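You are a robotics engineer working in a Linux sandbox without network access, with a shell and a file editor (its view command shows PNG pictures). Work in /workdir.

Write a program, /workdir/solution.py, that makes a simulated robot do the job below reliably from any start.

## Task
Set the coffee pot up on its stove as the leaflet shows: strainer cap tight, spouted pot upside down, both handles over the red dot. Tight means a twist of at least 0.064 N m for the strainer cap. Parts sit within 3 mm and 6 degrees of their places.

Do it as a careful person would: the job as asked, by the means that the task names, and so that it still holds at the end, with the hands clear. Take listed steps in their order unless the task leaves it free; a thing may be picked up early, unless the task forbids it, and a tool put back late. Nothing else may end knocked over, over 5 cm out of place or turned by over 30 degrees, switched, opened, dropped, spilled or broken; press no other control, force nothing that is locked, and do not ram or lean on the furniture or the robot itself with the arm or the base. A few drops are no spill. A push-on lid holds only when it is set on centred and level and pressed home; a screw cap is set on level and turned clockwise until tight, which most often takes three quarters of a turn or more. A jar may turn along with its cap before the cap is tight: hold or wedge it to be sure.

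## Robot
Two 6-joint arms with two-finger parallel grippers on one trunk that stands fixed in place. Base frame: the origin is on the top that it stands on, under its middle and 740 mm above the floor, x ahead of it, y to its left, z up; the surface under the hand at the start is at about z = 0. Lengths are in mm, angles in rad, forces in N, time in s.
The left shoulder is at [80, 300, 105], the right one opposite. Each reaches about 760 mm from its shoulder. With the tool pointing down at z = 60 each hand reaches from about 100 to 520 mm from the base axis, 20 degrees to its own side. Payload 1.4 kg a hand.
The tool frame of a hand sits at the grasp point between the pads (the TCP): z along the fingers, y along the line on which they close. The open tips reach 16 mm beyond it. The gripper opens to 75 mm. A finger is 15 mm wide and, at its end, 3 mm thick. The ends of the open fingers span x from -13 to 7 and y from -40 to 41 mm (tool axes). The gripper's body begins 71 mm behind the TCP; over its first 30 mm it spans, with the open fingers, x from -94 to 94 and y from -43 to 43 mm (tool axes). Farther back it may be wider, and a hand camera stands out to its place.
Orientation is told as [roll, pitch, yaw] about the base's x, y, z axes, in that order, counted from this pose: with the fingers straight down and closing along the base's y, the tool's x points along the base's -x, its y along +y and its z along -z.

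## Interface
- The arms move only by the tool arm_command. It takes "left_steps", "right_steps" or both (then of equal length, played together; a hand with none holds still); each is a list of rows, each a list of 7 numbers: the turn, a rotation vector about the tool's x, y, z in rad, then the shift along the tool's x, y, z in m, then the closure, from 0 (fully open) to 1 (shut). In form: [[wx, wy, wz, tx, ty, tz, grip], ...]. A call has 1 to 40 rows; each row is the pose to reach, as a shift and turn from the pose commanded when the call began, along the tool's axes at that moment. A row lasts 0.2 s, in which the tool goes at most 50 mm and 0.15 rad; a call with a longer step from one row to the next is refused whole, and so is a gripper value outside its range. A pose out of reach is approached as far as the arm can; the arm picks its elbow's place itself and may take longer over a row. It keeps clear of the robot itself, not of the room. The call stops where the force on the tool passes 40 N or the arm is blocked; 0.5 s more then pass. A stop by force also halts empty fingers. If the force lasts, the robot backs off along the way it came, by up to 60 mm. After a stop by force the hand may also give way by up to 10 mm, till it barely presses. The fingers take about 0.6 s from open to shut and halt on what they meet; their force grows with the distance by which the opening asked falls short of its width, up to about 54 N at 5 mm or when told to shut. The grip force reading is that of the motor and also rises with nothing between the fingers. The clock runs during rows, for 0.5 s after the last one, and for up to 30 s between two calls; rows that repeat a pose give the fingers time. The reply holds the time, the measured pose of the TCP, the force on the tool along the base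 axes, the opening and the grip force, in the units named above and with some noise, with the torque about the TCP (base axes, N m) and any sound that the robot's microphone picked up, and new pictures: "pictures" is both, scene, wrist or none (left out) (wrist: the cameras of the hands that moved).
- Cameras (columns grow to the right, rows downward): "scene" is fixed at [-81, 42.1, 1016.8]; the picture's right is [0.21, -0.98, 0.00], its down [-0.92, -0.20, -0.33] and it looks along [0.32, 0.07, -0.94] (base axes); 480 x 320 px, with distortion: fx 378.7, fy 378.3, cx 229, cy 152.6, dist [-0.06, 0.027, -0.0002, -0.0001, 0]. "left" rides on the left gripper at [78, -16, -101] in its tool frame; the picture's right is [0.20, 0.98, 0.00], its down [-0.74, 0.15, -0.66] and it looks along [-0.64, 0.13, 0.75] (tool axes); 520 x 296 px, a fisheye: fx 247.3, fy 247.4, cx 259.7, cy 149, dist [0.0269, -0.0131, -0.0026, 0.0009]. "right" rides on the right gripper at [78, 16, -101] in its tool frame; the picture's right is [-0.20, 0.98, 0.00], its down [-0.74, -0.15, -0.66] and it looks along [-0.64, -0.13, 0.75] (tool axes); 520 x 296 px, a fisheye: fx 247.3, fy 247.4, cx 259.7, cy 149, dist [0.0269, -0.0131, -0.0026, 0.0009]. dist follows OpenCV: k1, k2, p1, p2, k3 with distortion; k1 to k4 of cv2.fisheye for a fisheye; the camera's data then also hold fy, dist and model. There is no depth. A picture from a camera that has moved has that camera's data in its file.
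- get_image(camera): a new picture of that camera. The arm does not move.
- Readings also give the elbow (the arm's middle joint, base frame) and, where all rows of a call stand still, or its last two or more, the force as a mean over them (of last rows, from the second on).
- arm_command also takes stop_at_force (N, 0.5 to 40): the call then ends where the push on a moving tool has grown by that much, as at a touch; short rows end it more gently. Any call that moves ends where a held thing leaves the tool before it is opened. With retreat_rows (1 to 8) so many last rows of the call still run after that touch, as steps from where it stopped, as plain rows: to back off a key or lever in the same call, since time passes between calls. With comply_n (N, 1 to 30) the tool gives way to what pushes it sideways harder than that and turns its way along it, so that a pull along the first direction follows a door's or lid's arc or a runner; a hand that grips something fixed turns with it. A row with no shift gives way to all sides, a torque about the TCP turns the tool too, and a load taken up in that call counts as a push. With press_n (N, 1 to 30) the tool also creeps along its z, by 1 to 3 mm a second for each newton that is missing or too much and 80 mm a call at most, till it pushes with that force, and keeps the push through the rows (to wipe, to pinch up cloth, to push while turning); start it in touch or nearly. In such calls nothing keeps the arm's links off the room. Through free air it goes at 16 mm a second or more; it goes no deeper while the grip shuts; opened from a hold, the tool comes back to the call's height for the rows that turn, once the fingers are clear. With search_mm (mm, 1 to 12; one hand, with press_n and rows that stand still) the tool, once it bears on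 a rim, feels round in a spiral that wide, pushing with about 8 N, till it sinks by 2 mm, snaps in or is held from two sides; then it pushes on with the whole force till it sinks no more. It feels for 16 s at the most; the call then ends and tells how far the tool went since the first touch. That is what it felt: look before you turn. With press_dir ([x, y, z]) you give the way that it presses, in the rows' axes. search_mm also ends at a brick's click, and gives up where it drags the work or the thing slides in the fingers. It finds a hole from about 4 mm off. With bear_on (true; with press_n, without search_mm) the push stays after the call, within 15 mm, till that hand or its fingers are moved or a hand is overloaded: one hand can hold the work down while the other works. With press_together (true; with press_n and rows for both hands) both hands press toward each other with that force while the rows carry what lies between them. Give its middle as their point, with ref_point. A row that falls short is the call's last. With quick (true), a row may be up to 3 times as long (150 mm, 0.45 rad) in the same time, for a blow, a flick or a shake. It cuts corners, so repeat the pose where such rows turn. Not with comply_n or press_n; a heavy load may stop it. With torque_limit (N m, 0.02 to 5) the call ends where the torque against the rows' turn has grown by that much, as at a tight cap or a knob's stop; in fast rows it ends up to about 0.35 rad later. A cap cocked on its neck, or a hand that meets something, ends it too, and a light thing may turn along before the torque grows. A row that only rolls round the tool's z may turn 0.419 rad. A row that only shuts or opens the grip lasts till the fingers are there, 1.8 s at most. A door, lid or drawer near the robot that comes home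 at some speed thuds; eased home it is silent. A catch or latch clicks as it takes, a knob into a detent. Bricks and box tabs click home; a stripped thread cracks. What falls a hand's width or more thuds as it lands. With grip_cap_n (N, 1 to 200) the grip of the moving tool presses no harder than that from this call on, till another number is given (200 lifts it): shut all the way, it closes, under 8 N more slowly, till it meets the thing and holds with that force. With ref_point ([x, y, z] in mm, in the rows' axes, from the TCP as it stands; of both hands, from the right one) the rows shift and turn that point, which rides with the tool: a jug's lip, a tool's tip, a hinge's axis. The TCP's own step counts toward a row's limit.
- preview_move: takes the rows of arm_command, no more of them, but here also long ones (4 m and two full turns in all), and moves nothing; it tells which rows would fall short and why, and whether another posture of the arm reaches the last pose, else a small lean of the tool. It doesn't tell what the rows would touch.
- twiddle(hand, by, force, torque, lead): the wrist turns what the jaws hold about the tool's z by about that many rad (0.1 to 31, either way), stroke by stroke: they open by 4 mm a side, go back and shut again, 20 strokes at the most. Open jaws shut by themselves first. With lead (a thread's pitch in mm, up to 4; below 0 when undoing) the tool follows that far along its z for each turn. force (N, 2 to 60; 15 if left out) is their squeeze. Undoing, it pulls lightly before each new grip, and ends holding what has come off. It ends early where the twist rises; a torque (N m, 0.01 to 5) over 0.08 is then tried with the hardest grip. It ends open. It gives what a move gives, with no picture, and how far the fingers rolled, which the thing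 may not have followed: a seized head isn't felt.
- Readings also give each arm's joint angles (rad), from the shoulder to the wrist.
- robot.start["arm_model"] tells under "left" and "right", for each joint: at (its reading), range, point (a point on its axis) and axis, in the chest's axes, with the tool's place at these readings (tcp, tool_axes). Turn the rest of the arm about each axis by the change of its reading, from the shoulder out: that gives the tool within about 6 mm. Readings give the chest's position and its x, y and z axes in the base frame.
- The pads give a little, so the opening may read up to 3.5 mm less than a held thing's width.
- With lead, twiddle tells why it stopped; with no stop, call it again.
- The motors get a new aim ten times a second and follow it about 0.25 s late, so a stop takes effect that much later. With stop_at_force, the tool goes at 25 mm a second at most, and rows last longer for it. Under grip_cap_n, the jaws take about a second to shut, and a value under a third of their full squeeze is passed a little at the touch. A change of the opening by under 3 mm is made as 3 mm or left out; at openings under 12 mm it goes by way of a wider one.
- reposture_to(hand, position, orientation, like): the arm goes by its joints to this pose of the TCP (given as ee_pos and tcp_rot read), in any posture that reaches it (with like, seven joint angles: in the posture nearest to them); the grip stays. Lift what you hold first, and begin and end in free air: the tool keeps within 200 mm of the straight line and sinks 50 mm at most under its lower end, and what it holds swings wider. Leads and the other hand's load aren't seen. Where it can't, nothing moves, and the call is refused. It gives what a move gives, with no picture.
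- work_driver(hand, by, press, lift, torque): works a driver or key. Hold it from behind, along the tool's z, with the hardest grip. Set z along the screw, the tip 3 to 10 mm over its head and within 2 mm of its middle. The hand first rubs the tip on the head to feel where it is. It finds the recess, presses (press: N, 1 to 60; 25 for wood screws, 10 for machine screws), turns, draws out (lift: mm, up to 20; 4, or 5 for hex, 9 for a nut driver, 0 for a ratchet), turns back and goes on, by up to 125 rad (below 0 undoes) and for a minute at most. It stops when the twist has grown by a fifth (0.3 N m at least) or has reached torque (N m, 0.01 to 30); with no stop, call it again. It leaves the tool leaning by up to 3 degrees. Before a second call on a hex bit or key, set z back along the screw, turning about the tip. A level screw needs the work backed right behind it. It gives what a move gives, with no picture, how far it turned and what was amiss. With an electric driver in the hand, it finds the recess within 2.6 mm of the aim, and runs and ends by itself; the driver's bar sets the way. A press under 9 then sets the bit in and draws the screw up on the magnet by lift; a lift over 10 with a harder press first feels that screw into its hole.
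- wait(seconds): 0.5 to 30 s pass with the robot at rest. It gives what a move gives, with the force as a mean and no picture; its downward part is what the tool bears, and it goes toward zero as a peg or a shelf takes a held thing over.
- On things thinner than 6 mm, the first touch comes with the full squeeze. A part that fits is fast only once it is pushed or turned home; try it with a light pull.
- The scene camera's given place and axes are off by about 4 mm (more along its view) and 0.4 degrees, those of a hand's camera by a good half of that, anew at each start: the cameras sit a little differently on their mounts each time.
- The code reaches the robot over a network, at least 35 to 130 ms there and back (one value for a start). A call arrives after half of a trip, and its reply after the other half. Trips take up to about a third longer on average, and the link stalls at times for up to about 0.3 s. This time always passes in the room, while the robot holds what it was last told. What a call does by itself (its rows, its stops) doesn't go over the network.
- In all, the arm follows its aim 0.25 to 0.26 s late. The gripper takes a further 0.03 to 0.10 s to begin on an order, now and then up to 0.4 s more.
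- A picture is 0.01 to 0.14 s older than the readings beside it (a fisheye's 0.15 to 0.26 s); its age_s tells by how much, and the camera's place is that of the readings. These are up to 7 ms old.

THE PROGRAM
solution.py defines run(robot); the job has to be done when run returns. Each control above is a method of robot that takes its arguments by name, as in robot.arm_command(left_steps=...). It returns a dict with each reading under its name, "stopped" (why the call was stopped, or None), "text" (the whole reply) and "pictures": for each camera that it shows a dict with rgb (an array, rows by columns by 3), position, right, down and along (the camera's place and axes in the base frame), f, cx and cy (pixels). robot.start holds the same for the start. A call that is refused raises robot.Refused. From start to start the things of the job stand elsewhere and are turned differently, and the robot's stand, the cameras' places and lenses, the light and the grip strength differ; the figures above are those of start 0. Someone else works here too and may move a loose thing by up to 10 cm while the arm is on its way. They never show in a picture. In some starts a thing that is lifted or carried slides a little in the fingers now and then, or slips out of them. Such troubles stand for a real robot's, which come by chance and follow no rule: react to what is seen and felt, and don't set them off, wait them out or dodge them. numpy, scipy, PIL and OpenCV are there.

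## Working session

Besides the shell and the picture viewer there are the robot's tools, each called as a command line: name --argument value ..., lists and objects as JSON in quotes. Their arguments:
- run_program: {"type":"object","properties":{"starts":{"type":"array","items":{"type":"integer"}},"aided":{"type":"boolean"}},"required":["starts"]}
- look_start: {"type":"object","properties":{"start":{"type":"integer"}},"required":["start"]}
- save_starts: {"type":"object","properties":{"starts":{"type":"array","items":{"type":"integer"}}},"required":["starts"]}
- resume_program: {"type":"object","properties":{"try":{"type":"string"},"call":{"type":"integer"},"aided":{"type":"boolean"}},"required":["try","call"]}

Start 0 reads:
time_s: 0.0
left_ee_pos: [397.7, 295.0, 118.2]
left_tcp_rot: [-0.007, 0.014, 0.002]
left_wrist_force: [0.4, 0.4, -0.3]
left_wrist_torque: [0.0, -0.01, -0.02]
left_gripper_width: 75.0
left_gripper_force: 0.1
left_joint angles: [0.009, 0.443, 0.0, 1.311, 1.401, 1.564, 0.01]
left_elbow: [193.0, 299.2, 344.1]
right_ee_pos: [395.0, -295.7, 125.3]
right_tcp_rot: [0.007, 0.035, -0.005]
right_wrist_force: [1.6, 0.5, 0.9]
right_wrist_torque: [0.03, 0.0, 0.02]
right_gripper_width: 75.0
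right_gripper_force: 0.1
right_joint angles: [0.007, 0.454, 0.0, 1.271, 1.452, 1.564, 0.012]
right_elbow: [196.0, -299.2, 341.9]
chest position: [0.1, -0.0, 105.1]
chest axes: [[1.0, 0.0, 0.0], [0.0, 1.0, 0.0], [0.0, 0.0, 1.0]]
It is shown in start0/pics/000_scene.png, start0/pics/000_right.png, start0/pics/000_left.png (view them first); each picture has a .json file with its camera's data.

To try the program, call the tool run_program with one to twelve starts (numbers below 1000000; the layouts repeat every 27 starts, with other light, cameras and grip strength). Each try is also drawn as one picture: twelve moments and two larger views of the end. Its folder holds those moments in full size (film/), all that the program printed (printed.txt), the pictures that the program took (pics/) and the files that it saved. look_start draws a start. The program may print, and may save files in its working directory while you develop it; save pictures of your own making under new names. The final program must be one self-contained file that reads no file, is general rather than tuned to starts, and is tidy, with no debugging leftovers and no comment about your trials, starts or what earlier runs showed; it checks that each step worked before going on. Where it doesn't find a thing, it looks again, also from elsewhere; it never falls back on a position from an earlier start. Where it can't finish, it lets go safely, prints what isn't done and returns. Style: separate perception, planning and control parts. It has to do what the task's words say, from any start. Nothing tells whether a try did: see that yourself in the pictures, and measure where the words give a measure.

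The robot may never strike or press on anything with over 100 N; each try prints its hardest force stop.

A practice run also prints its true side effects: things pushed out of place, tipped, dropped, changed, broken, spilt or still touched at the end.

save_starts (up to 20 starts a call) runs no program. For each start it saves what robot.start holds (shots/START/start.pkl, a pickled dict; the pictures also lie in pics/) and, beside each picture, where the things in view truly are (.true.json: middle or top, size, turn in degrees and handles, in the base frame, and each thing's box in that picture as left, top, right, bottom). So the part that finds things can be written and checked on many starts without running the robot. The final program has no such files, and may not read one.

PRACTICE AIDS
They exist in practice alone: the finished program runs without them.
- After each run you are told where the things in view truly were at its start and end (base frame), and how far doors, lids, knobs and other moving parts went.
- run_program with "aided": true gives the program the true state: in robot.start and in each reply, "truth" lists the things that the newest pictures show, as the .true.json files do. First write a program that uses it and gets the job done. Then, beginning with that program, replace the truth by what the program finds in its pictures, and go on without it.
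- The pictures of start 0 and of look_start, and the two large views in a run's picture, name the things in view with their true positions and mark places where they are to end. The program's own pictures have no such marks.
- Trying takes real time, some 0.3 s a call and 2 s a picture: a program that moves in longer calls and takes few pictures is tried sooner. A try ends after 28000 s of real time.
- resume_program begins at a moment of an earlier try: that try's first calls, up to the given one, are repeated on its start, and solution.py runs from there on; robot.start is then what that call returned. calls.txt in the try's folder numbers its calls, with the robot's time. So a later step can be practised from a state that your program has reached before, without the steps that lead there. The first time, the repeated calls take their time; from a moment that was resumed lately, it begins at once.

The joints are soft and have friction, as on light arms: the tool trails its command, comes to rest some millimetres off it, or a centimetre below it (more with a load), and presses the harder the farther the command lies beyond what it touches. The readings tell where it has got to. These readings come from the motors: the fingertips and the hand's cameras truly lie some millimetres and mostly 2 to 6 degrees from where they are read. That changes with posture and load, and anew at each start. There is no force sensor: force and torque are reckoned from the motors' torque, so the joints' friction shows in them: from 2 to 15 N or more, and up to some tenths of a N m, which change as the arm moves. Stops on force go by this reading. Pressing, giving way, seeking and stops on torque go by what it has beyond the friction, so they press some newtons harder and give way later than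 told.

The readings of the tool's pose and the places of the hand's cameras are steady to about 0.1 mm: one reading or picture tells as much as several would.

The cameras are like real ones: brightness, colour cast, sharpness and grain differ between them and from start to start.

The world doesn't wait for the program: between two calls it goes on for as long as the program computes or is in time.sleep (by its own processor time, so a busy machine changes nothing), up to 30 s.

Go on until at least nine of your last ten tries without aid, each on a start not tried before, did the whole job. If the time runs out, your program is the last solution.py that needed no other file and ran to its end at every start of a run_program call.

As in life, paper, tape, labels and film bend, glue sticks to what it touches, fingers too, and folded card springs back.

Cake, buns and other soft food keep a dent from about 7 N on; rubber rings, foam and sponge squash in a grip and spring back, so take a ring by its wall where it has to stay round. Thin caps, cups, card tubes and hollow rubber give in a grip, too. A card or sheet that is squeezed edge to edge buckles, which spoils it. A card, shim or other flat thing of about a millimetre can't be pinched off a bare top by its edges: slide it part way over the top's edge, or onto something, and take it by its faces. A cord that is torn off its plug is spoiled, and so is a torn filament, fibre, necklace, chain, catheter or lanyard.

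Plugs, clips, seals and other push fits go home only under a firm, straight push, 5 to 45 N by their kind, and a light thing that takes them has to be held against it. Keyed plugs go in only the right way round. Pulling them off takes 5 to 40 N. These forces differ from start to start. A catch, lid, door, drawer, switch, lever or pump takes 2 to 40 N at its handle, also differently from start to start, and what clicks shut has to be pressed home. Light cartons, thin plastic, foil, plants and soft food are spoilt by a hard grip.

```bash
cd /workdir; ls -laR . | head -50; nproc; free -g; python3 -c "import cv2, numpy, scipy; print(cv2.__version__, numpy.__version__, scipy.__version__)"; cat start0/pics/*.json
```

```text
.:
total 16
drwxr-xr-x  4 agent agent 4096 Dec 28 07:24 .
drwxr-xr-x 22 root  root  4096 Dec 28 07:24 ..
drwxr-xr-x  2 agent agent 4096 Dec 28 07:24 pics
drwxr-xr-x  3 agent agent 4096 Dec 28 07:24 start0

./pics:
total 8
drwxr-xr-x 2 agent agent 4096 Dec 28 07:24 .
drwxr-xr-x 4 agent agent 4096 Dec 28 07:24 ..

./start0:
total 12
drwxr-xr-x 3 agent agent 4096 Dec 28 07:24 .
drwxr-xr-x 4 agent agent 4096 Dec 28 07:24 ..
drwxr-xr-x 2 agent agent 4096 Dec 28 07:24 pics

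./start0/pics:
total 736
drwxr-xr-x 2 agent agent   4096 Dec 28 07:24 .
drwxr-xr-x 3 agent agent   4096 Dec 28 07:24 ..
-rw-r--r-- 1 agent agent    272 Jan  1  1970 000_left.json
-rw-r--r-- 1 agent agent 214901 Jan  1  1970 000_left.png
-rw-r--r-- 1 agent agent    274 Jan  1  1970 000_right.json
-rw-r--r-- 1 agent agent 232474 Jan  1  1970 000_right.png
-rw-r--r-- 1 agent agent    272 Jan  1  1970 000_scene.json
-rw-r--r-- 1 agent agent 279597 Jan  1  1970 000_scene.png
2
               total        used        free      shared  buff/cache   available
Mem:               3           0           3           0           0           3
Swap:              0           0           0
4.12.0 2.3.5 1.16.1
{"position": [320.8, 279.7, 218.9], "right": [-0.2041, 0.9789, -0.005], "down": [0.7473, 0.1591, 0.6451], "along": [0.6323, 0.1279, -0.7641], "f": 247.3, "cx": 259.7, "cy": 149.0, "fy": 247.4, "dist": [0.0269, -0.0131, -0.0026, 0.0009], "model": "fisheye", "age_s": 0.174}{"position": [321.0, -279.6, 228.2], "right": [0.2076, 0.9782, -0.0009], "down": [0.7611, -0.161, 0.6284], "along": [0.6145, -0.1312, -0.7779], "f": 247.3, "cx": 259.7, "cy": 149.0, "fy": 247.4, "dist": [0.0269, -0.0131, -0.0026, 0.0009], "model": "fisheye", "age_s": 0.212}{"position": [-81.0, 42.1, 1016.8], "right": [0.2078, -0.9782, 0.0], "down": [-0.9237, -0.1963, -0.3291], "along": [0.3219, 0.0684, -0.9443], "f": 378.7, "cx": 229.0, "cy": 152.6, "fy": 378.3, "dist": [-0.06, 0.027, -0.0002, -0.0001, 0], "model": "radial", "age_s": 0.074}
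```

View /workdir/start0/pics/000_scene.png

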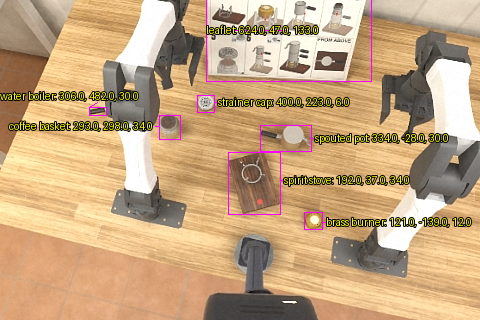

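View /workdir/start0/pics/000_right.png

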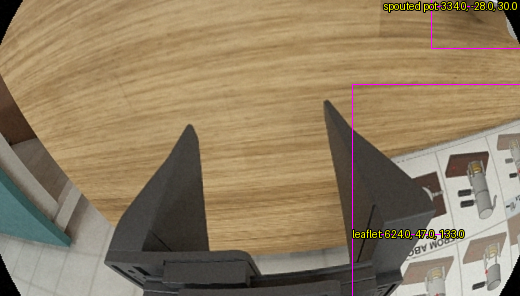

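View /workdir/start0/pics/000_left.png

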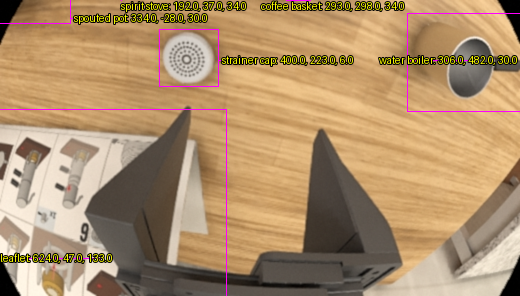

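save_starts --starts '[0,1,2,3,4,5,6,7,8,9,10,11,12,13]'

```text
shots/0: start.pkl, pics/000_scene.true.json, pics/000_right.true.json, pics/000_left.true.json
shots/1: start.pkl, pics/000_scene.true.json, pics/000_right.true.json, pics/000_left.true.json
shots/2: start.pkl, pics/000_scene.true.json, pics/000_right.true.json, pics/000_left.true.json
shots/3: start.pkl, pics/000_scene.true.json, pics/000_right.true.json, pics/000_left.true.json
shots/4: start.pkl, pics/000_scene.true.json, pics/000_right.true.json, pics/000_left.true.json
shots/5: start.pkl, pics/000_scene.true.json, pics/000_right.true.json, pics/000_left.true.json
shots/6: start.pkl, pics/000_scene.true.json, pics/000_right.true.json, pics/000_left.true.json
shots/7: start.pkl, pics/000_scene.true.json, pics/000_right.true.json, pics/000_left.true.json
shots/8: start.pkl, pics/000_scene.true.json, pics/000_right.true.json, pics/000_left.true.json
shots/9: start.pkl, pics/000_scene.true.json, pics/000_right.true.json, pics/000_left.true.json
shots/10: start.pkl, pics/000_scene.true.json, pics/000_right.true.json, pics/000_left.true.json
shots/11: start.pkl, pics/000_scene.true.json, pics/000_right.true.json, pics/000_left.true.json
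shots/12: start.pkl, pics/000_scene.true.json, pics/000_right.true.json, pics/000_left.true.json
shots/13: start.pkl, pics/000_scene.true.json, pics/000_right.true.json, pics/000_left.true.json
```

look_start --start 1

```text
time_s: 0.0
left_ee_pos: [395.8, 295.3, 124.8]
left_tcp_rot: [-0.007, 0.023, 0.002]
left_wrist_force: [0.1, 0.0, -0.2]
left_wrist_torque: [-0.04, -0.04, 0.0]
left_gripper_width: 74.9
left_gripper_force: 0.1
left_joint angles: [0.009, 0.447, 0.0, 1.283, 1.435, 1.562, 0.01]
left_elbow: [193.9, 299.1, 342.9]
right_ee_pos: [398.6, -294.8, 127.3]
right_tcp_rot: [0.01, 0.021, -0.002]
right_wrist_force: [2.1, 1.0, 0.3]
right_wrist_torque: [0.03, 0.01, 0.0]
right_gripper_width: 74.9
right_gripper_force: 0.1
right_joint angles: [0.009, 0.457, 0.0, 1.255, 1.45, 1.56, 0.01]
right_elbow: [196.9, -299.1, 341.9]
chest position: [0.0, 0.2, 105.0]
chest axes: [[1.0, 0.0, 0.0], [0.0, 1.0, 0.0], [0.0, 0.0, 1.0]]
pictures: runs/002_start1/pics/000_scene.png, runs/002_start1/pics/000_right.png, runs/002_start1/pics/000_left.png
```

```bash
cd /workdir; ls -R shots/0; for c in scene left right; do python3 -m json.tool --compact shots/0/pics/000_$c.true.json; echo; done; python3 -c "
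import pickle
s=pickle.load(open('shots/0/start.pkl','rb'))
for k,v in s.items():
    if k=='pictures':
        for c,p in v.items(): print(c,{a:(b if a!='rgb' else b.shape) for a,b in p.items()})
    else: print(k,v)
"
```

```text
shots/0:
pics
start.pkl

shots/0/pics:
000_left.json
000_left.png
000_left.true.json
000_right.json
000_right.png
000_right.true.json
000_scene.json
000_scene.png
000_scene.true.json
{"time_s":0.0,"things":[{"name":"spirit stove","centre":[192.0,37.0,34.0],"size":[153.0,104.0,67.0],"yaw":-153.0,"tilt":0,"foot_top_z":[0.0,67.0],"box":[228,152,280,214]},{"name":"brass burner","centre":[121.0,-139.0,12.0],"size":[44.0,44.0,24.0],"yaw":-110.0,"tilt":0,"foot_top_z":[0.0,24.0],"box":[304,212,322,229]},{"name":"water boiler","centre":[306.0,482.0,30.0],"size":[116.0,56.0,60.0],"yaw":114.0,"tilt":0,"foot_top_z":[0.0,60.0],"box":[89,107,106,115]},{"name":"coffee basket","centre":[293.0,298.0,34.0],"size":[56.0,56.0,68.0],"yaw":109.0,"tilt":0,"foot_top_z":[0.0,68.0],"box":[159,115,180,139]},{"name":"spouted pot","centre":[334.0,-28.0,30.0],"size":[147.0,56.0,60.0],"yaw":87.0,"tilt":0,"foot_top_z":[0.0,60.0],"box":[260,125,311,151]},{"name":"strainer cap","centre":[400.0,223.0,6.0],"size":[51.0,51.0,13.0],"yaw":168.0,"tilt":0,"foot_top_z":[0.0,13.0],"box":[197,95,214,112]},{"name":"leaflet","centre":[624.0,47.0,133.0],"size":[420.0,193.0,265.0],"yaw":-81.0,"tilt":0,"foot_top_z":[0.0,265.0],"box":[206,-19,371,81]}]}

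{"time_s":0.0,"things":[{"name":"spirit stove","centre":[192.0,37.0,34.0],"size":[153.0,104.0,67.0],"yaw":-153.0,"tilt":0,"foot_top_z":[0.0,67.0],"box":[22,-109,117,-40]},{"name":"brass burner","centre":[121.0,-139.0,12.0],"size":[44.0,44.0,24.0],"yaw":-110.0,"tilt":0,"foot_top_z":[0.0,24.0]},{"name":"water boiler","centre":[306.0,482.0,30.0],"size":[116.0,56.0,60.0],"yaw":114.0,"tilt":0,"foot_top_z":[0.0,60.0],"box":[407,13,527,111]},{"name":"coffee basket","centre":[293.0,298.0,34.0],"size":[56.0,56.0,68.0],"yaw":109.0,"tilt":0,"foot_top_z":[0.0,68.0],"box":[261,-89,360,-1]},{"name":"spouted pot","centre":[334.0,-28.0,30.0],"size":[147.0,56.0,60.0],"yaw":87.0,"tilt":0,"foot_top_z":[0.0,60.0],"box":[-4,-60,70,23]},{"name":"strainer cap","centre":[400.0,223.0,6.0],"size":[51.0,51.0,13.0],"yaw":168.0,"tilt":0,"foot_top_z":[0.0,13.0],"box":[159,29,218,86]},{"name":"leaflet","centre":[624.0,47.0,133.0],"size":[420.0,193.0,265.0],"yaw":-81.0,"tilt":0,"foot_top_z":[0.0,265.0],"box":[-23,109,226,407]}]}

{"time_s":0.0,"things":[{"name":"spirit stove","centre":[192.0,37.0,34.0],"size":[153.0,104.0,67.0],"yaw":-153.0,"tilt":0,"foot_top_z":[0.0,67.0]},{"name":"brass burner","centre":[121.0,-139.0,12.0],"size":[44.0,44.0,24.0],"yaw":-110.0,"tilt":0,"foot_top_z":[0.0,24.0]},{"name":"water boiler","centre":[306.0,482.0,30.0],"size":[116.0,56.0,60.0],"yaw":114.0,"tilt":0,"foot_top_z":[0.0,60.0]},{"name":"coffee basket","centre":[293.0,298.0,34.0],"size":[56.0,56.0,68.0],"yaw":109.0,"tilt":0,"foot_top_z":[0.0,68.0]},{"name":"spouted pot","centre":[334.0,-28.0,30.0],"size":[147.0,56.0,60.0],"yaw":87.0,"tilt":0,"foot_top_z":[0.0,60.0],"box":[431,-61,531,48]},{"name":"strainer cap","centre":[400.0,223.0,6.0],"size":[51.0,51.0,13.0],"yaw":168.0,"tilt":0,"foot_top_z":[0.0,13.0]},{"name":"leaflet","centre":[624.0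,47.0,133.0],"size":[420.0,193.0,265.0],"yaw":-81.0,"tilt":0,"foot_top_z":[0.0,265.0],"box":[352,84,541,380]}]}

stopped None
text time_s: 0.0
left_ee_pos: [397.7, 295.0, 118.2]
left_tcp_rot: [-0.007, 0.014, 0.002]
left_wrist_force: [0.4, 0.4, -0.3]
left_wrist_torque: [0.0, -0.01, -0.02]
left_gripper_width: 75.0
left_gripper_force: 0.1
left_joint angles: [0.009, 0.443, 0.0, 1.311, 1.401, 1.564, 0.01]
left_elbow: [193.0, 299.2, 344.1]
right_ee_pos: [395.0, -295.7, 125.3]
right_tcp_rot: [0.007, 0.035, -0.005]
right_wrist_force: [1.6, 0.5, 0.9]
right_wrist_torque: [0.03, 0.0, 0.02]
right_gripper_width: 75.0
right_gripper_force: 0.1
right_joint angles: [0.007, 0.454, 0.0, 1.271, 1.452, 1.564, 0.012]
right_elbow: [196.0, -299.2, 341.9]
chest position: [0.1, -0.0, 105.1]
chest axes: [[1.0, 0.0, 0.0], [0.0, 1.0, 0.0], [0.0, 0.0, 1.0]]
time_s 0.0
left_ee_pos [397.7, 295.0, 118.2]
left_tcp_rot [-0.007, 0.014, 0.002]
left_wrist_force [0.4, 0.4, -0.3]
left_wrist_torque [0.0, -0.01, -0.02]
left_gripper_width 75.0
left_gripper_force 0.1
left_joint angles [0.009, 0.443, 0.0, 1.311, 1.401, 1.564, 0.01]
left_elbow [193.0, 299.2, 344.1]
right_ee_pos [395.0, -295.7, 125.3]
right_tcp_rot [0.007, 0.035, -0.005]
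right_wrist_force [1.6, 0.5, 0.9]
right_wrist_torque [0.03, 0.0, 0.02]
right_gripper_width 75.0
right_gripper_force 0.1
right_joint angles [0.007, 0.454, 0.0, 1.271, 1.452, 1.564, 0.012]
right_elbow [196.0, -299.2, 341.9]
chest position [0.1, -0.0, 105.1]
chest axes [[1.0, 0.0, 0.0], [0.0, 1.0, 0.0], [0.0, 0.0, 1.0]]
scene {'position': array([ -81. ,   42.1, 1016.8]), 'right': array([ 0.2078, -0.9782,  0.    ]), 'down': array([-0.9237, -0.1963, -0.3291]), 'along': array([ 0.3219,  0.0684, -0.9443]), 'f': 378.7, 'cx': 229.0, 'cy': 152.6, 'fy': 378.3, 'dist': array([-0.06  ,  0.027 , -0.0002, -0.0001,  0.    ]), 'model': 'radial', 'age_s': 0.074, 'rgb': (320, 480, 3)}
right {'position': array([ 321. , -279.6,  228.2]), 'right': array([ 2.076e-01,  9.782e-01, -9.000e-04]), 'down': array([ 0.7611, -0.161 ,  0.6284]), 'along': array([ 0.6145, -0.1312, -0.7779]), 'f': 247.3, 'cx': 259.7, 'cy': 149.0, 'fy': 247.4, 'dist': array([ 0.0269, -0.0131, -0.0026,  0.0009]), 'model': 'fisheye', 'age_s': 0.212, 'rgb': (296, 520, 3)}
left {'position': array([320.8, 279.7, 218.9]), 'right': array([-0.2041,  0.9789, -0.005 ]), 'down': array([0.7473, 0.1591, 0.6451]), 'along': array([ 0.6323,  0.1279, -0.7641]), 'f': 247.3, 'cx': 259.7, 'cy': 149.0, 'fy': 247.4, 'dist': array([ 0.0269, -0.0131, -0.0026,  0.0009]), 'model': 'fisheye', 'age_s': 0.174, 'rgb': (296, 520, 3)}
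arm_model {'left': {'at': [0.00942, 0.44296, 0.0, 1.31074, 1.40115, 1.56294, 0.01065], 'range': [[-2.58309, 3.01942], [-1.53589, 2.05949], [0.0, 0.0], [0.03491, 3.05433], [-1.53589, 1.53589], [0.03491, 3.10669], [-2.05949, 2.05949]], 'point': [[60.0, 300.0, -40.9], [80.0, 299.8, 0.0], [80.0, 299.8, 0.0], [193.1, 298.7, 238.6], [445.0, 296.3, 253.0], [483.5, 296.0, 178.5], [443.5, 296.1, 143.7]], 'axis': [[0.0, 0.0, -1.0], [0.0095, 1.0, 0.0], [0.0, 0.0, 0.0], [0.0095, 1.0, 0.0], [0.0095, 1.0, 0.0], [0.9999, -0.0095, -0.0132], [0.0133, 0.0077, 0.9999]], 'slides': [False, False, False, False, False, False, False], 'tcp': [397.8, 295.0, 13.3], 'tool_axes': [[-0.9999, -0.0011, 0.0133], [-0.0012, 1.0, -0.0077], [-0.0133, -0.0077, -0.9999]]}, 'right': {'at': [0.00785, 0.45448, 0.0, 1.2713, 1.45159, 1.56329, 0.01274], 'range': [[-2.58309, 3.01942], [-1.53589, 2.05949], [0.0, 0.0], [0.03491, 3.05433], [-1.53589, 1.53589], [0.03491, 3.10669], [-2.05949, 2.05949]], 'point': [[60.0, -300.0, -40.9], [80.0, -299.8, 0.0], [80.0, -299.8, 0.0], [195.9, -298.9, 237.2], [447.2, -296.9, 258.7], [484.0, -296.7, 183.4], [443.3, -296.7, 149.5]], 'axis': [[0.0, 0.0, 1.0], [-0.0078, 1.0, 0.0], [0.0, 0.0, 0.0], [-0.0078, 1.0, 0.0], [-0.0078, 1.0, 0.0], [-0.9993, -0.0078, 0.0356], [-0.0356, 0.0073, -0.9993]], 'slides': [False, False, False, False, False, False, False], 'tcp': [394.7, -295.6, 20.2], 'tool_axes': [[-0.9994, 0.0049, 0.0357], [0.0051, 1.0, 0.0071], [-0.0356, 0.0073, -0.9993]]}}
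```

View /workdir/runs/002_start1/pics/000_scene.png

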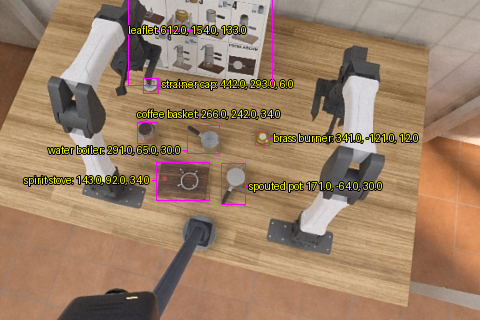

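save_starts --starts '[14,15,16,17,18,19,20,21,22,23,24,25,26]'

```text
shots/14: start.pkl, pics/000_scene.true.json, pics/000_right.true.json, pics/000_left.true.json
shots/15: start.pkl, pics/000_scene.true.json, pics/000_right.true.json, pics/000_left.true.json
shots/16: start.pkl, pics/000_scene.true.json, pics/000_right.true.json, pics/000_left.true.json
shots/17: start.pkl, pics/000_scene.true.json, pics/000_right.true.json, pics/000_left.true.json
shots/18: start.pkl, pics/000_scene.true.json, pics/000_right.true.json, pics/000_left.true.json
shots/19: start.pkl, pics/000_scene.true.json, pics/000_right.true.json, pics/000_left.true.json
shots/20: start.pkl, pics/000_scene.true.json, pics/000_right.true.json, pics/000_left.true.json
shots/21: start.pkl, pics/000_scene.true.json, pics/000_right.true.json, pics/000_left.true.json
shots/22: start.pkl, pics/000_scene.true.json, pics/000_right.true.json, pics/000_left.true.json
shots/23: start.pkl, pics/000_scene.true.json, pics/000_right.true.json, pics/000_left.true.json
shots/24: start.pkl, pics/000_scene.true.json, pics/000_right.true.json, pics/000_left.true.json
shots/25: start.pkl, pics/000_scene.true.json, pics/000_right.true.json, pics/000_left.true.json
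shots/26: start.pkl, pics/000_scene.true.json, pics/000_right.true.json, pics/000_left.true.json
```

```bash
cd /workdir; mkdir -p v; python3 -c "
import pickle,json,cv2,numpy as np
ims=[]
for i in range(27):
    s=pickle.load(open(f'shots/{i}/start.pkl','rb'))
    p=s['pictures']['scene']
    im=p['rgb'][:,:,::-1].copy()
    cv2.putText(im,str(i),(5,20),0,0.7,(0,0,255),2)
    ims.append(im)
    T={}
    for c in ['scene','left','right']:
        for t in json.load(open(f'shots/{i}/pics/000_{c}.true.json'))['things']: T[t['name']]=t
    print(i,np.round(p['position']),p['f'],im.shape)
    for n,t in T.items(): print('    ',n,t['centre'],t['size'],t['yaw'],t['tilt'],t['foot_top_z'])
for k in range(3):
    cv2.imwrite(f'v/all{k}.png',np.vstack([np.hstack(ims[k*9+r*3:k*9+r*3+3]) for r in range(3)]))
"
```

```text
0 [ -81.   42. 1017.] 378.7 (320, 480, 3)
     spirit stove [192.0, 37.0, 34.0] [153.0, 104.0, 67.0] -153.0 0 [0.0, 67.0]
     brass burner [121.0, -139.0, 12.0] [44.0, 44.0, 24.0] -110.0 0 [0.0, 24.0]
     water boiler [306.0, 482.0, 30.0] [116.0, 56.0, 60.0] 114.0 0 [0.0, 60.0]
     coffee basket [293.0, 298.0, 34.0] [56.0, 56.0, 68.0] 109.0 0 [0.0, 68.0]
     spouted pot [334.0, -28.0, 30.0] [147.0, 56.0, 60.0] 87.0 0 [0.0, 60.0]
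     strainer cap [400.0, 223.0, 6.0] [51.0, 51.0, 13.0] 168.0 0 [0.0, 13.0]
     leaflet [624.0, 47.0, 133.0] [420.0, 193.0, 265.0] -81.0 0 [0.0, 265.0]
1 [  -7.  -91. 1034.] 329.0 (320, 480, 3)
     spirit stove [143.0, 92.0, 34.0] [153.0, 104.0, 67.0] 98.0 0 [0.0, 67.0]
     brass burner [341.0, -121.0, 12.0] [44.0, 44.0, 24.0] -50.0 0 [0.0, 24.0]
     water boiler [291.0, 65.0, 30.0] [116.0, 56.0, 60.0] 70.0 0 [0.0, 60.0]
     coffee basket [266.0, 242.0, 34.0] [56.0, 56.0, 68.0] 114.0 0 [0.0, 68.0]
     spouted pot [171.0, -64.0, 30.0] [147.0, 56.0, 60.0] 165.0 0 [0.0, 60.0]
     strainer cap [442.0, 293.0, 6.0] [51.0, 51.0, 13.0] -19.0 0 [0.0, 13.0]
     leaflet [612.0, 154.0, 133.0] [420.0, 193.0, 265.0] -87.0 0 [0.0, 265.0]
2 [  31.   92. 1076.] 384.7 (320, 480, 3)
     spirit stove [200.0, -3.0, 34.0] [153.0, 104.0, 67.0] -29.0 0 [0.0, 67.0]
     brass burner [382.0, 7.0, 12.0] [44.0, 44.0, 24.0] 130.0 0 [0.0, 24.0]
     water boiler [265.0, 200.0, 30.0] [116.0, 56.0, 60.0] 175.0 0 [0.0, 60.0]
     coffee basket [434.0, 244.0, 34.0] [56.0, 56.0, 68.0] -159.0 0 [0.0, 68.0]
     spouted pot [361.0, -299.0, 30.0] [147.0, 56.0, 60.0] -157.0 0 [0.0, 60.0]
     strainer cap [309.0, 412.0, 6.0] [51.0, 51.0, 13.0] -91.0 0 [0.0, 13.0]
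     leaflet [606.0, 40.0, 133.0] [420.0, 193.0, 265.0] -89.0 0 [0.0, 265.0]
3 [  -7. -108. 1034.] 363.9 (320, 480, 3)
     spirit stove [357.0, 209.0, 34.0] [153.0, 104.0, 67.0] -119.0 0 [0.0, 67.0]
     brass burner [321.0, -8.0, 12.0] [44.0, 44.0, 24.0] -66.0 0 [0.0, 24.0]
     water boiler [120.0, 145.0, 30.0] [116.0, 56.0, 60.0] -69.0 0 [0.0, 60.0]
     coffee basket [196.0, 342.0, 34.0] [56.0, 56.0, 68.0] -144.0 0 [0.0, 68.0]
     spouted pot [262.0, -189.0, 30.0] [147.0, 56.0, 60.0] -119.0 0 [0.0, 60.0]
     strainer cap [346.0, 411.0, 6.0] [51.0, 51.0, 13.0] 28.0 0 [0.0, 13.0]
     leaflet [569.0, 206.0, 133.0] [420.0, 193.0, 265.0] -88.0 0 [0.0, 265.0]
4 [  21.  -61. 1012.] 289.7 (320, 480, 3)
     spirit stove [101.0, -118.0, 34.0] [153.0, 104.0, 67.0] 176.0 0 [0.0, 67.0]
     brass burner [319.0, -102.0, 12.0] [44.0, 44.0, 24.0] -10.0 0 [0.0, 24.0]
     water boiler [272.0, 188.0, 30.0] [116.0, 56.0, 60.0] -138.0 0 [0.0, 60.0]
     coffee basket [501.0, 218.0, 34.0] [56.0, 56.0, 68.0] 147.0 0 [0.0, 68.0]
     spouted pot [340.0, -229.0, 30.0] [147.0, 56.0, 60.0] 65.0 0 [0.0, 60.0]
     strainer cap [305.0, 307.0, 6.0] [51.0, 51.0, 13.0] -69.0 0 [0.0, 13.0]
     leaflet [531.0, -104.0, 133.0] [420.0, 193.0, 265.0] -89.0 0 [0.0, 265.0]
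5 [-187.  -90. 1296.] 418.2 (320, 480, 3)
     spirit stove [194.0, 89.0, 34.0] [153.0, 104.0, 67.0] -9.0 0 [0.0, 67.0]
     brass burner [384.0, 0.0, 12.0] [44.0, 44.0, 24.0] 99.0 0 [0.0, 24.0]
     water boiler [281.0, 234.0, 30.0] [116.0, 56.0, 60.0] -68.0 0 [0.0, 60.0]
     coffee basket [339.0, 73.0, 34.0] [56.0, 56.0, 68.0] -171.0 0 [0.0, 68.0]
     spouted pot [372.0, -147.0, 30.0] [147.0, 56.0, 60.0] 119.0 0 [0.0, 60.0]
     strainer cap [231.0, 357.0, 6.0] [51.0, 51.0, 13.0] -48.0 0 [0.0, 13.0]
     leaflet [574.0, 61.0, 133.0] [420.0, 193.0, 265.0] -98.0 0 [0.0, 265.0]
6 [-178.  256. 1358.] 418.2 (320, 480, 3)
     spirit stove [297.0, -1.0, 34.0] [153.0, 104.0, 67.0] 4.0 0 [0.0, 67.0]
     brass burner [408.0, 98.0, 12.0] [44.0, 44.0, 24.0] -101.0 0 [0.0, 24.0]
     water boiler [212.0, 214.0, 30.0] [116.0, 56.0, 60.0] -153.0 0 [0.0, 60.0]
     coffee basket [234.0, 458.0, 34.0] [56.0, 56.0, 68.0] 75.0 0 [0.0, 68.0]
     spouted pot [233.0, -237.0, 30.0] [147.0, 56.0, 60.0] -99.0 0 [0.0, 60.0]
     strainer cap [445.0, 399.0, 6.0] [51.0, 51.0, 13.0] -71.0 0 [0.0, 13.0]
     leaflet [621.0, 114.0, 133.0] [420.0, 193.0, 265.0] -80.0 0 [0.0, 265.0]
7 [ -97.  -69. 1053.] 418.2 (320, 480, 3)
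     spirit stove [161.0, -1.0, 34.0] [153.0, 104.0, 67.0] 145.0 0 [0.0, 67.0]
     brass burner [447.0, -306.0, 12.0] [44.0, 44.0, 24.0] 169.0 0 [0.0, 24.0]
     water boiler [380.0, 316.0, 30.0] [116.0, 56.0, 60.0] 169.0 0 [0.0, 60.0]
     coffee basket [133.0, 174.0, 34.0] [56.0, 56.0, 68.0] 4.0 0 [0.0, 68.0]
     spouted pot [288.0, -233.0, 30.0] [147.0, 56.0, 60.0] 130.0 0 [0.0, 60.0]
     strainer cap [218.0, 179.0, 6.0] [51.0, 51.0, 13.0] -104.0 0 [0.0, 13.0]
     leaflet [522.0, 24.0, 133.0] [420.0, 193.0, 265.0] -98.0 0 [0.0, 265.0]
8 [ 238. -195. 1018.] 378.3 (320, 480, 3)
     spirit stove [226.0, 20.0, 34.0] [153.0, 104.0, 67.0] 89.0 0 [0.0, 67.0]
     brass burner [138.0, 192.0, 12.0] [44.0, 44.0, 24.0] -25.0 0 [0.0, 24.0]
     water boiler [361.0, -37.0, 30.0] [116.0, 56.0, 60.0] 59.0 0 [0.0, 60.0]
     coffee basket [37.0, -115.0, 34.0] [56.0, 56.0, 68.0] -170.0 0 [0.0, 68.0]
     spouted pot [244.0, 251.0, 30.0] [147.0, 56.0, 60.0] -114.0 0 [0.0, 60.0]
     strainer cap [76.0, 99.0, 6.0] [51.0, 51.0, 13.0] -5.0 0 [0.0, 13.0]
9 [-202.  -73. 1430.] 418.2 (320, 480, 3)
     spirit stove [143.0, -84.0, 34.0] [153.0, 104.0, 67.0] -72.0 0 [0.0, 67.0]
     brass burner [396.0, -275.0, 12.0] [44.0, 44.0, 24.0] -75.0 0 [0.0, 24.0]
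     water boiler [163.0, 190.0, 30.0] [116.0, 56.0, 60.0] -72.0 0 [0.0, 60.0]
     coffee basket [362.0, -53.0, 34.0] [56.0, 56.0, 68.0] -172.0 0 [0.0, 68.0]
     spouted pot [487.0, -420.0, 30.0] [147.0, 56.0, 60.0] -171.0 0 [0.0, 60.0]
     strainer cap [398.0, 202.0, 6.0] [51.0, 51.0, 13.0] 11.0 0 [0.0, 13.0]
     leaflet [585.0, -95.0, 133.0] [420.0, 193.0, 265.0] -97.0 0 [0.0, 265.0]
10 [ 123. -707. 1405.] 409.9 (320, 480, 3)
     spirit stove [315.0, -429.0, 34.0] [153.0, 104.0, 67.0] -23.0 0 [0.0, 67.0]
     brass burner [537.0, -215.0, 12.0] [44.0, 44.0, 24.0] -165.0 0 [0.0, 24.0]
     water boiler [148.0, 42.0, 30.0] [116.0, 56.0, 60.0] 132.0 0 [0.0, 60.0]
     coffee basket [360.0, -67.0, 34.0] [56.0, 56.0, 68.0] 119.0 0 [0.0, 68.0]
     spouted pot [625.0, -410.0, 30.0] [147.0, 56.0, 60.0] 23.0 0 [0.0, 60.0]
     strainer cap [203.0, -215.0, 6.0] [51.0, 51.0, 13.0] 176.0 0 [0.0, 13.0]
11 [ -50. -104.  983.] 392.3 (320, 480, 3)
     spirit stove [179.0, 45.0, 34.0] [153.0, 104.0, 67.0] 148.0 0 [0.0, 67.0]
     brass burner [227.0, -91.0, 12.0] [44.0, 44.0, 24.0] -51.0 0 [0.0, 24.0]
     water boiler [256.0, 218.0, 30.0] [116.0, 56.0, 60.0] 90.0 0 [0.0, 60.0]
     coffee basket [345.0, 398.0, 34.0] [56.0, 56.0, 68.0] -175.0 0 [0.0, 68.0]
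     spouted pot [397.0, -134.0, 30.0] [147.0, 56.0, 60.0] -7.0 0 [0.0, 60.0]
     strainer cap [349.0, 98.0, 6.0] [51.0, 51.0, 13.0] -3.0 0 [0.0, 13.0]
     leaflet [601.0, 28.0, 133.0] [420.0, 193.0, 265.0] -90.0 0 [0.0, 265.0]
12 [ -6.   3. 999.] 330.7 (320, 480, 3)
     spirit stove [163.0, 63.0, 34.0] [153.0, 104.0, 67.0] 154.0 0 [0.0, 67.0]
     brass burner [337.0, -97.0, 12.0] [44.0, 44.0, 24.0] -64.0 0 [0.0, 24.0]
     water boiler [368.0, 142.0, 30.0] [116.0, 56.0, 60.0] -55.0 0 [0.0, 60.0]
     coffee basket [178.0, 202.0, 34.0] [56.0, 56.0, 68.0] -18.0 0 [0.0, 68.0]
     spouted pot [206.0, -178.0, 30.0] [147.0, 56.0, 60.0] 90.0 0 [0.0, 60.0]
     strainer cap [325.0, 323.0, 6.0] [51.0, 51.0, 13.0] 2.0 0 [0.0, 13.0]
     leaflet [609.0, 115.0, 133.0] [420.0, 193.0, 265.0] -87.0 0 [0.0, 265.0]
13 [  14. -114. 1052.] 381.2 (320, 480, 3)
     spirit stove [311.0, 189.0, 34.0] [153.0, 104.0, 67.0] 75.0 0 [0.0, 67.0]
     brass burner [379.0, 50.0, 12.0] [44.0, 44.0, 24.0] -51.0 0 [0.0, 24.0]
     water boiler [129.0, 467.0, 30.0] [116.0, 56.0, 60.0] 166.0 0 [0.0, 60.0]
     coffee basket [277.0, 350.0, 34.0] [56.0, 56.0, 68.0] 89.0 0 [0.0, 68.0]
     spouted pot [283.0, -92.0, 30.0] [147.0, 56.0, 60.0] 47.0 0 [0.0, 60.0]
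     strainer cap [7.0, 172.0, 6.0] [51.0, 51.0, 13.0] -43.0 0 [0.0, 13.0]
     leaflet [573.0, 175.0, 133.0] [420.0, 193.0, 265.0] -88.0 0 [0.0, 265.0]
14 [ 514. -127. 1139.] 294.8 (320, 480, 3)
     spirit stove [372.0, -117.0, 34.0] [153.0, 104.0, 67.0] -41.0 0 [0.0, 67.0]
     brass burner [-1.0, -168.0, 12.0] [44.0, 44.0, 24.0] -23.0 0 [0.0, 24.0]
     water boiler [433.0, -540.0, 30.0] [116.0, 56.0, 60.0] -83.0 0 [0.0, 60.0]
     coffee basket [515.0, -369.0, 34.0] [56.0, 56.0, 68.0] 145.0 0 [0.0, 68.0]
     spouted pot [203.0, -362.0, 30.0] [147.0, 56.0, 60.0] -87.0 0 [0.0, 60.0]
     strainer cap [428.0, -334.0, 6.0] [51.0, 51.0, 13.0] -31.0 0 [0.0, 13.0]
     leaflet [-40.0, -495.0, 133.0] [420.0, 193.0, 265.0] 134.0 0 [0.0, 265.0]
15 [  88.   11. 1016.] 367.8 (320, 480, 3)
     spirit stove [240.0, 9.0, 34.0] [153.0, 104.0, 67.0] 2.0 0 [0.0, 67.0]
     brass burner [294.0, -153.0, 12.0] [44.0, 44.0, 24.0] 13.0 0 [0.0, 24.0]
     water boiler [251.0, 296.0, 30.0] [116.0, 56.0, 60.0] 124.0 0 [0.0, 60.0]
     coffee basket [466.0, 351.0, 34.0] [56.0, 56.0, 68.0] -77.0 0 [0.0, 68.0]
     spouted pot [386.0, -31.0, 30.0] [147.0, 56.0, 60.0] 109.0 0 [0.0, 60.0]
     strainer cap [383.0, 176.0, 6.0] [51.0, 51.0, 13.0] 106.0 0 [0.0, 13.0]
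     leaflet [591.0, 26.0, 133.0] [420.0, 193.0, 265.0] -79.0 0 [0.0, 265.0]
16 [ -82. -508.  758.] 405.4 (320, 480, 3)
     spirit stove [193.0, -153.0, 34.0] [153.0, 104.0, 67.0] 102.0 0 [0.0, 67.0]
     brass burner [408.0, 234.0, 12.0] [44.0, 44.0, 24.0] -114.0 0 [0.0, 24.0]
     water boiler [213.0, 198.0, 30.0] [116.0, 56.0, 60.0] -136.0 0 [0.0, 60.0]
     coffee basket [434.0, 442.0, 34.0] [56.0, 56.0, 68.0] 8.0 0 [0.0, 68.0]
     spouted pot [332.0, -21.0, 30.0] [147.0, 56.0, 60.0] -114.0 0 [0.0, 60.0]
     strainer cap [418.0, 127.0, 6.0] [51.0, 51.0, 13.0] 141.0 0 [0.0, 13.0]
     leaflet [632.0, 165.0, 133.0] [420.0, 193.0, 265.0] -78.0 0 [0.0, 265.0]
17 [ -57.  326. 1302.] 418.2 (320, 480, 3)
     spirit stove [331.0, 57.0, 34.0] [153.0, 104.0, 67.0] 171.0 0 [0.0, 67.0]
     brass burner [119.0, -188.0, 12.0] [44.0, 44.0, 24.0] 104.0 0 [0.0, 24.0]
     water boiler [235.0, 203.0, 30.0] [116.0, 56.0, 60.0] 127.0 0 [0.0, 60.0]
     coffee basket [259.0, 380.0, 34.0] [56.0, 56.0, 68.0] -43.0 0 [0.0, 68.0]
     spouted pot [247.0, -133.0, 30.0] [147.0, 56.0, 60.0] 51.0 0 [0.0, 60.0]
     strainer cap [175.0, 48.0, 6.0] [51.0, 51.0, 13.0] -121.0 0 [0.0, 13.0]
     leaflet [587.0, 61.0, 133.0] [420.0, 193.0, 265.0] -97.0 0 [0.0, 265.0]
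18 [  80.  401. 1047.] 244.7 (320, 480, 3)
     spirit stove [206.0, 52.0, 34.0] [153.0, 104.0, 67.0] 69.0 0 [0.0, 67.0]
     brass burner [293.0, -137.0, 12.0] [44.0, 44.0, 24.0] -128.0 0 [0.0, 24.0]
     water boiler [256.0, 430.0, 30.0] [116.0, 56.0, 60.0] -142.0 0 [0.0, 60.0]
     coffee basket [419.0, 414.0, 34.0] [56.0, 56.0, 68.0] 107.0 0 [0.0, 68.0]
     spouted pot [367.0, -292.0, 30.0] [147.0, 56.0, 60.0] 3.0 0 [0.0, 60.0]
     strainer cap [129.0, 200.0, 6.0] [51.0, 51.0, 13.0] 108.0 0 [0.0, 13.0]
     leaflet [624.0, 87.0, 133.0] [420.0, 193.0, 265.0] -106.0 0 [0.0, 265.0]
19 [  31. -209.  960.] 356.6 (320, 480, 3)
     spirit stove [180.0, 6.0, 34.0] [153.0, 104.0, 67.0] 132.0 0 [0.0, 67.0]
     brass burner [357.0, -44.0, 12.0] [44.0, 44.0, 24.0] -1.0 0 [0.0, 24.0]
     water boiler [353.0, 99.0, 30.0] [116.0, 56.0, 60.0] 19.0 0 [0.0, 60.0]
     coffee basket [358.0, 337.0, 34.0] [56.0, 56.0, 68.0] 75.0 0 [0.0, 68.0]
     spouted pot [293.0, -202.0, 30.0] [147.0, 56.0, 60.0] -39.0 0 [0.0, 60.0]
     strainer cap [219.0, 181.0, 6.0] [51.0, 51.0, 13.0] -58.0 0 [0.0, 13.0]
     leaflet [574.0, 17.0, 133.0] [420.0, 193.0, 265.0] -81.0 0 [0.0, 265.0]
20 [-197. -110. 1296.] 418.2 (320, 480, 3)
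     spirit stove [193.0, 91.0, 34.0] [153.0, 104.0, 67.0] -160.0 0 [0.0, 67.0]
     brass burner [316.0, -103.0, 12.0] [44.0, 44.0, 24.0] 171.0 0 [0.0, 24.0]
     water boiler [220.0, 241.0, 30.0] [116.0, 56.0, 60.0] -42.0 0 [0.0, 60.0]
     coffee basket [344.0, 112.0, 34.0] [56.0, 56.0, 68.0] 43.0 0 [0.0, 68.0]
     spouted pot [177.0, -90.0, 30.0] [147.0, 56.0, 60.0] 71.0 0 [0.0, 60.0]
     strainer cap [400.0, 321.0, 6.0] [51.0, 51.0, 13.0] 112.0 0 [0.0, 13.0]
     leaflet [572.0, -31.0, 133.0] [420.0, 193.0, 265.0] -77.0 0 [0.0, 265.0]
21 [-285. -511.  592.] 418.2 (320, 480, 3)
     spirit stove [174.0, 70.0, 34.0] [153.0, 104.0, 67.0] 7.0 0 [0.0, 67.0]
     brass burner [308.0, 139.0, 12.0] [44.0, 44.0, 24.0] 14.0 0 [0.0, 24.0]
     water boiler [420.0, 357.0, 30.0] [116.0, 56.0, 60.0] -6.0 0 [0.0, 60.0]
     coffee basket [307.0, 222.0, 34.0] [56.0, 56.0, 68.0] -133.0 0 [0.0, 68.0]
     spouted pot [365.0, -109.0, 30.0] [147.0, 56.0, 60.0] 96.0 0 [0.0, 60.0]
     strainer cap [155.0, 299.0, 6.0] [51.0, 51.0, 13.0] 63.0 0 [0.0, 13.0]
     leaflet [580.0, 65.0, 133.0] [420.0, 193.0, 265.0] -98.0 0 [0.0, 265.0]
22 [-143.  419. 1432.] 418.2 (320, 480, 3)
     spirit stove [283.0, 166.0, 34.0] [153.0, 104.0, 67.0] -79.0 0 [0.0, 67.0]
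     brass burner [356.0, 358.0, 12.0] [44.0, 44.0, 24.0] 90.0 0 [0.0, 24.0]
     water boiler [407.0, 488.0, 30.0] [116.0, 56.0, 60.0] -42.0 0 [0.0, 60.0]
     coffee basket [576.0, 269.0, 34.0] [56.0, 56.0, 68.0] 84.0 0 [0.0, 68.0]
     spouted pot [166.0, 41.0, 30.0] [147.0, 56.0, 60.0] 96.0 0 [0.0, 60.0]
     strainer cap [444.0, 205.0, 6.0] [51.0, 51.0, 13.0] 29.0 0 [0.0, 13.0]
     leaflet [546.0, -90.0, 133.0] [420.0, 193.0, 265.0] -140.0 0 [0.0, 265.0]
23 [ -16.  -69. 1013.] 328.4 (320, 480, 3)
     spirit stove [265.0, -71.0, 34.0] [153.0, 104.0, 67.0] 160.0 0 [0.0, 67.0]
     brass burner [393.0, -172.0, 12.0] [44.0, 44.0, 24.0] 92.0 0 [0.0, 24.0]
     water boiler [261.0, 246.0, 30.0] [116.0, 56.0, 60.0] 58.0 0 [0.0, 60.0]
     coffee basket [152.0, 78.0, 34.0] [56.0, 56.0, 68.0] 176.0 0 [0.0, 68.0]
     spouted pot [206.0, -217.0, 30.0] [147.0, 56.0, 60.0] 15.0 0 [0.0, 60.0]
     strainer cap [288.0, 395.0, 6.0] [51.0, 51.0, 13.0] -48.0 0 [0.0, 13.0]
     leaflet [529.0, 119.0, 133.0] [420.0, 193.0, 265.0] -97.0 0 [0.0, 265.0]
24 [ -91.  -30. 1003.] 344.1 (320, 480, 3)
     spirit stove [248.0, 26.0, 34.0] [153.0, 104.0, 67.0] -15.0 0 [0.0, 67.0]
     brass burner [408.0, -47.0, 12.0] [44.0, 44.0, 24.0] 136.0 0 [0.0, 24.0]
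     water boiler [320.0, 370.0, 30.0] [116.0, 56.0, 60.0] 83.0 0 [0.0, 60.0]
     coffee basket [306.0, 169.0, 34.0] [56.0, 56.0, 68.0] -101.0 0 [0.0, 68.0]
     spouted pot [175.0, -185.0, 30.0] [147.0, 56.0, 60.0] 31.0 0 [0.0, 60.0]
     strainer cap [447.0, 203.0, 6.0] [51.0, 51.0, 13.0] 93.0 0 [0.0, 13.0]
     leaflet [580.0, -69.0, 133.0] [420.0, 193.0, 265.0] -89.0 0 [0.0, 265.0]
25 [  56. -130. 1051.] 418.2 (320, 480, 3)
     spirit stove [218.0, 178.0, 34.0] [153.0, 104.0, 67.0] -176.0 0 [0.0, 67.0]
     brass burner [77.0, 84.0, 12.0] [44.0, 44.0, 24.0] -173.0 0 [0.0, 24.0]
     water boiler [382.0, 74.0, 30.0] [116.0, 56.0, 60.0] -37.0 0 [0.0, 60.0]
     coffee basket [326.0, 417.0, 34.0] [56.0, 56.0, 68.0] 11.0 0 [0.0, 68.0]
     spouted pot [325.0, -93.0, 30.0] [147.0, 56.0, 60.0] 113.0 0 [0.0, 60.0]
     strainer cap [300.0, 552.0, 6.0] [51.0, 51.0, 13.0] -79.0 0 [0.0, 13.0]
     leaflet [571.0, 21.0, 133.0] [420.0, 193.0, 265.0] -87.0 0 [0.0, 265.0]
26 [-246.  356.  862.] 418.2 (320, 480, 3)
     spirit stove [181.0, 5.0, 34.0] [153.0, 104.0, 67.0] -157.0 0 [0.0, 67.0]
     brass burner [338.0, -4.0, 12.0] [44.0, 44.0, 24.0] 36.0 0 [0.0, 24.0]
     water boiler [262.0, 167.0, 30.0] [116.0, 56.0, 60.0] 33.0 0 [0.0, 60.0]
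     coffee basket [308.0, -159.0, 34.0] [56.0, 56.0, 68.0] 118.0 0 [0.0, 68.0]
     spouted pot [217.0, -384.0, 30.0] [147.0, 56.0, 60.0] 78.0 0 [0.0, 60.0]
     strainer cap [299.0, 330.0, 6.0] [51.0, 51.0, 13.0] 154.0 0 [0.0, 13.0]
     leaflet [554.0, -151.0, 133.0] [420.0, 193.0, 265.0] -79.0 0 [0.0, 265.0]
```

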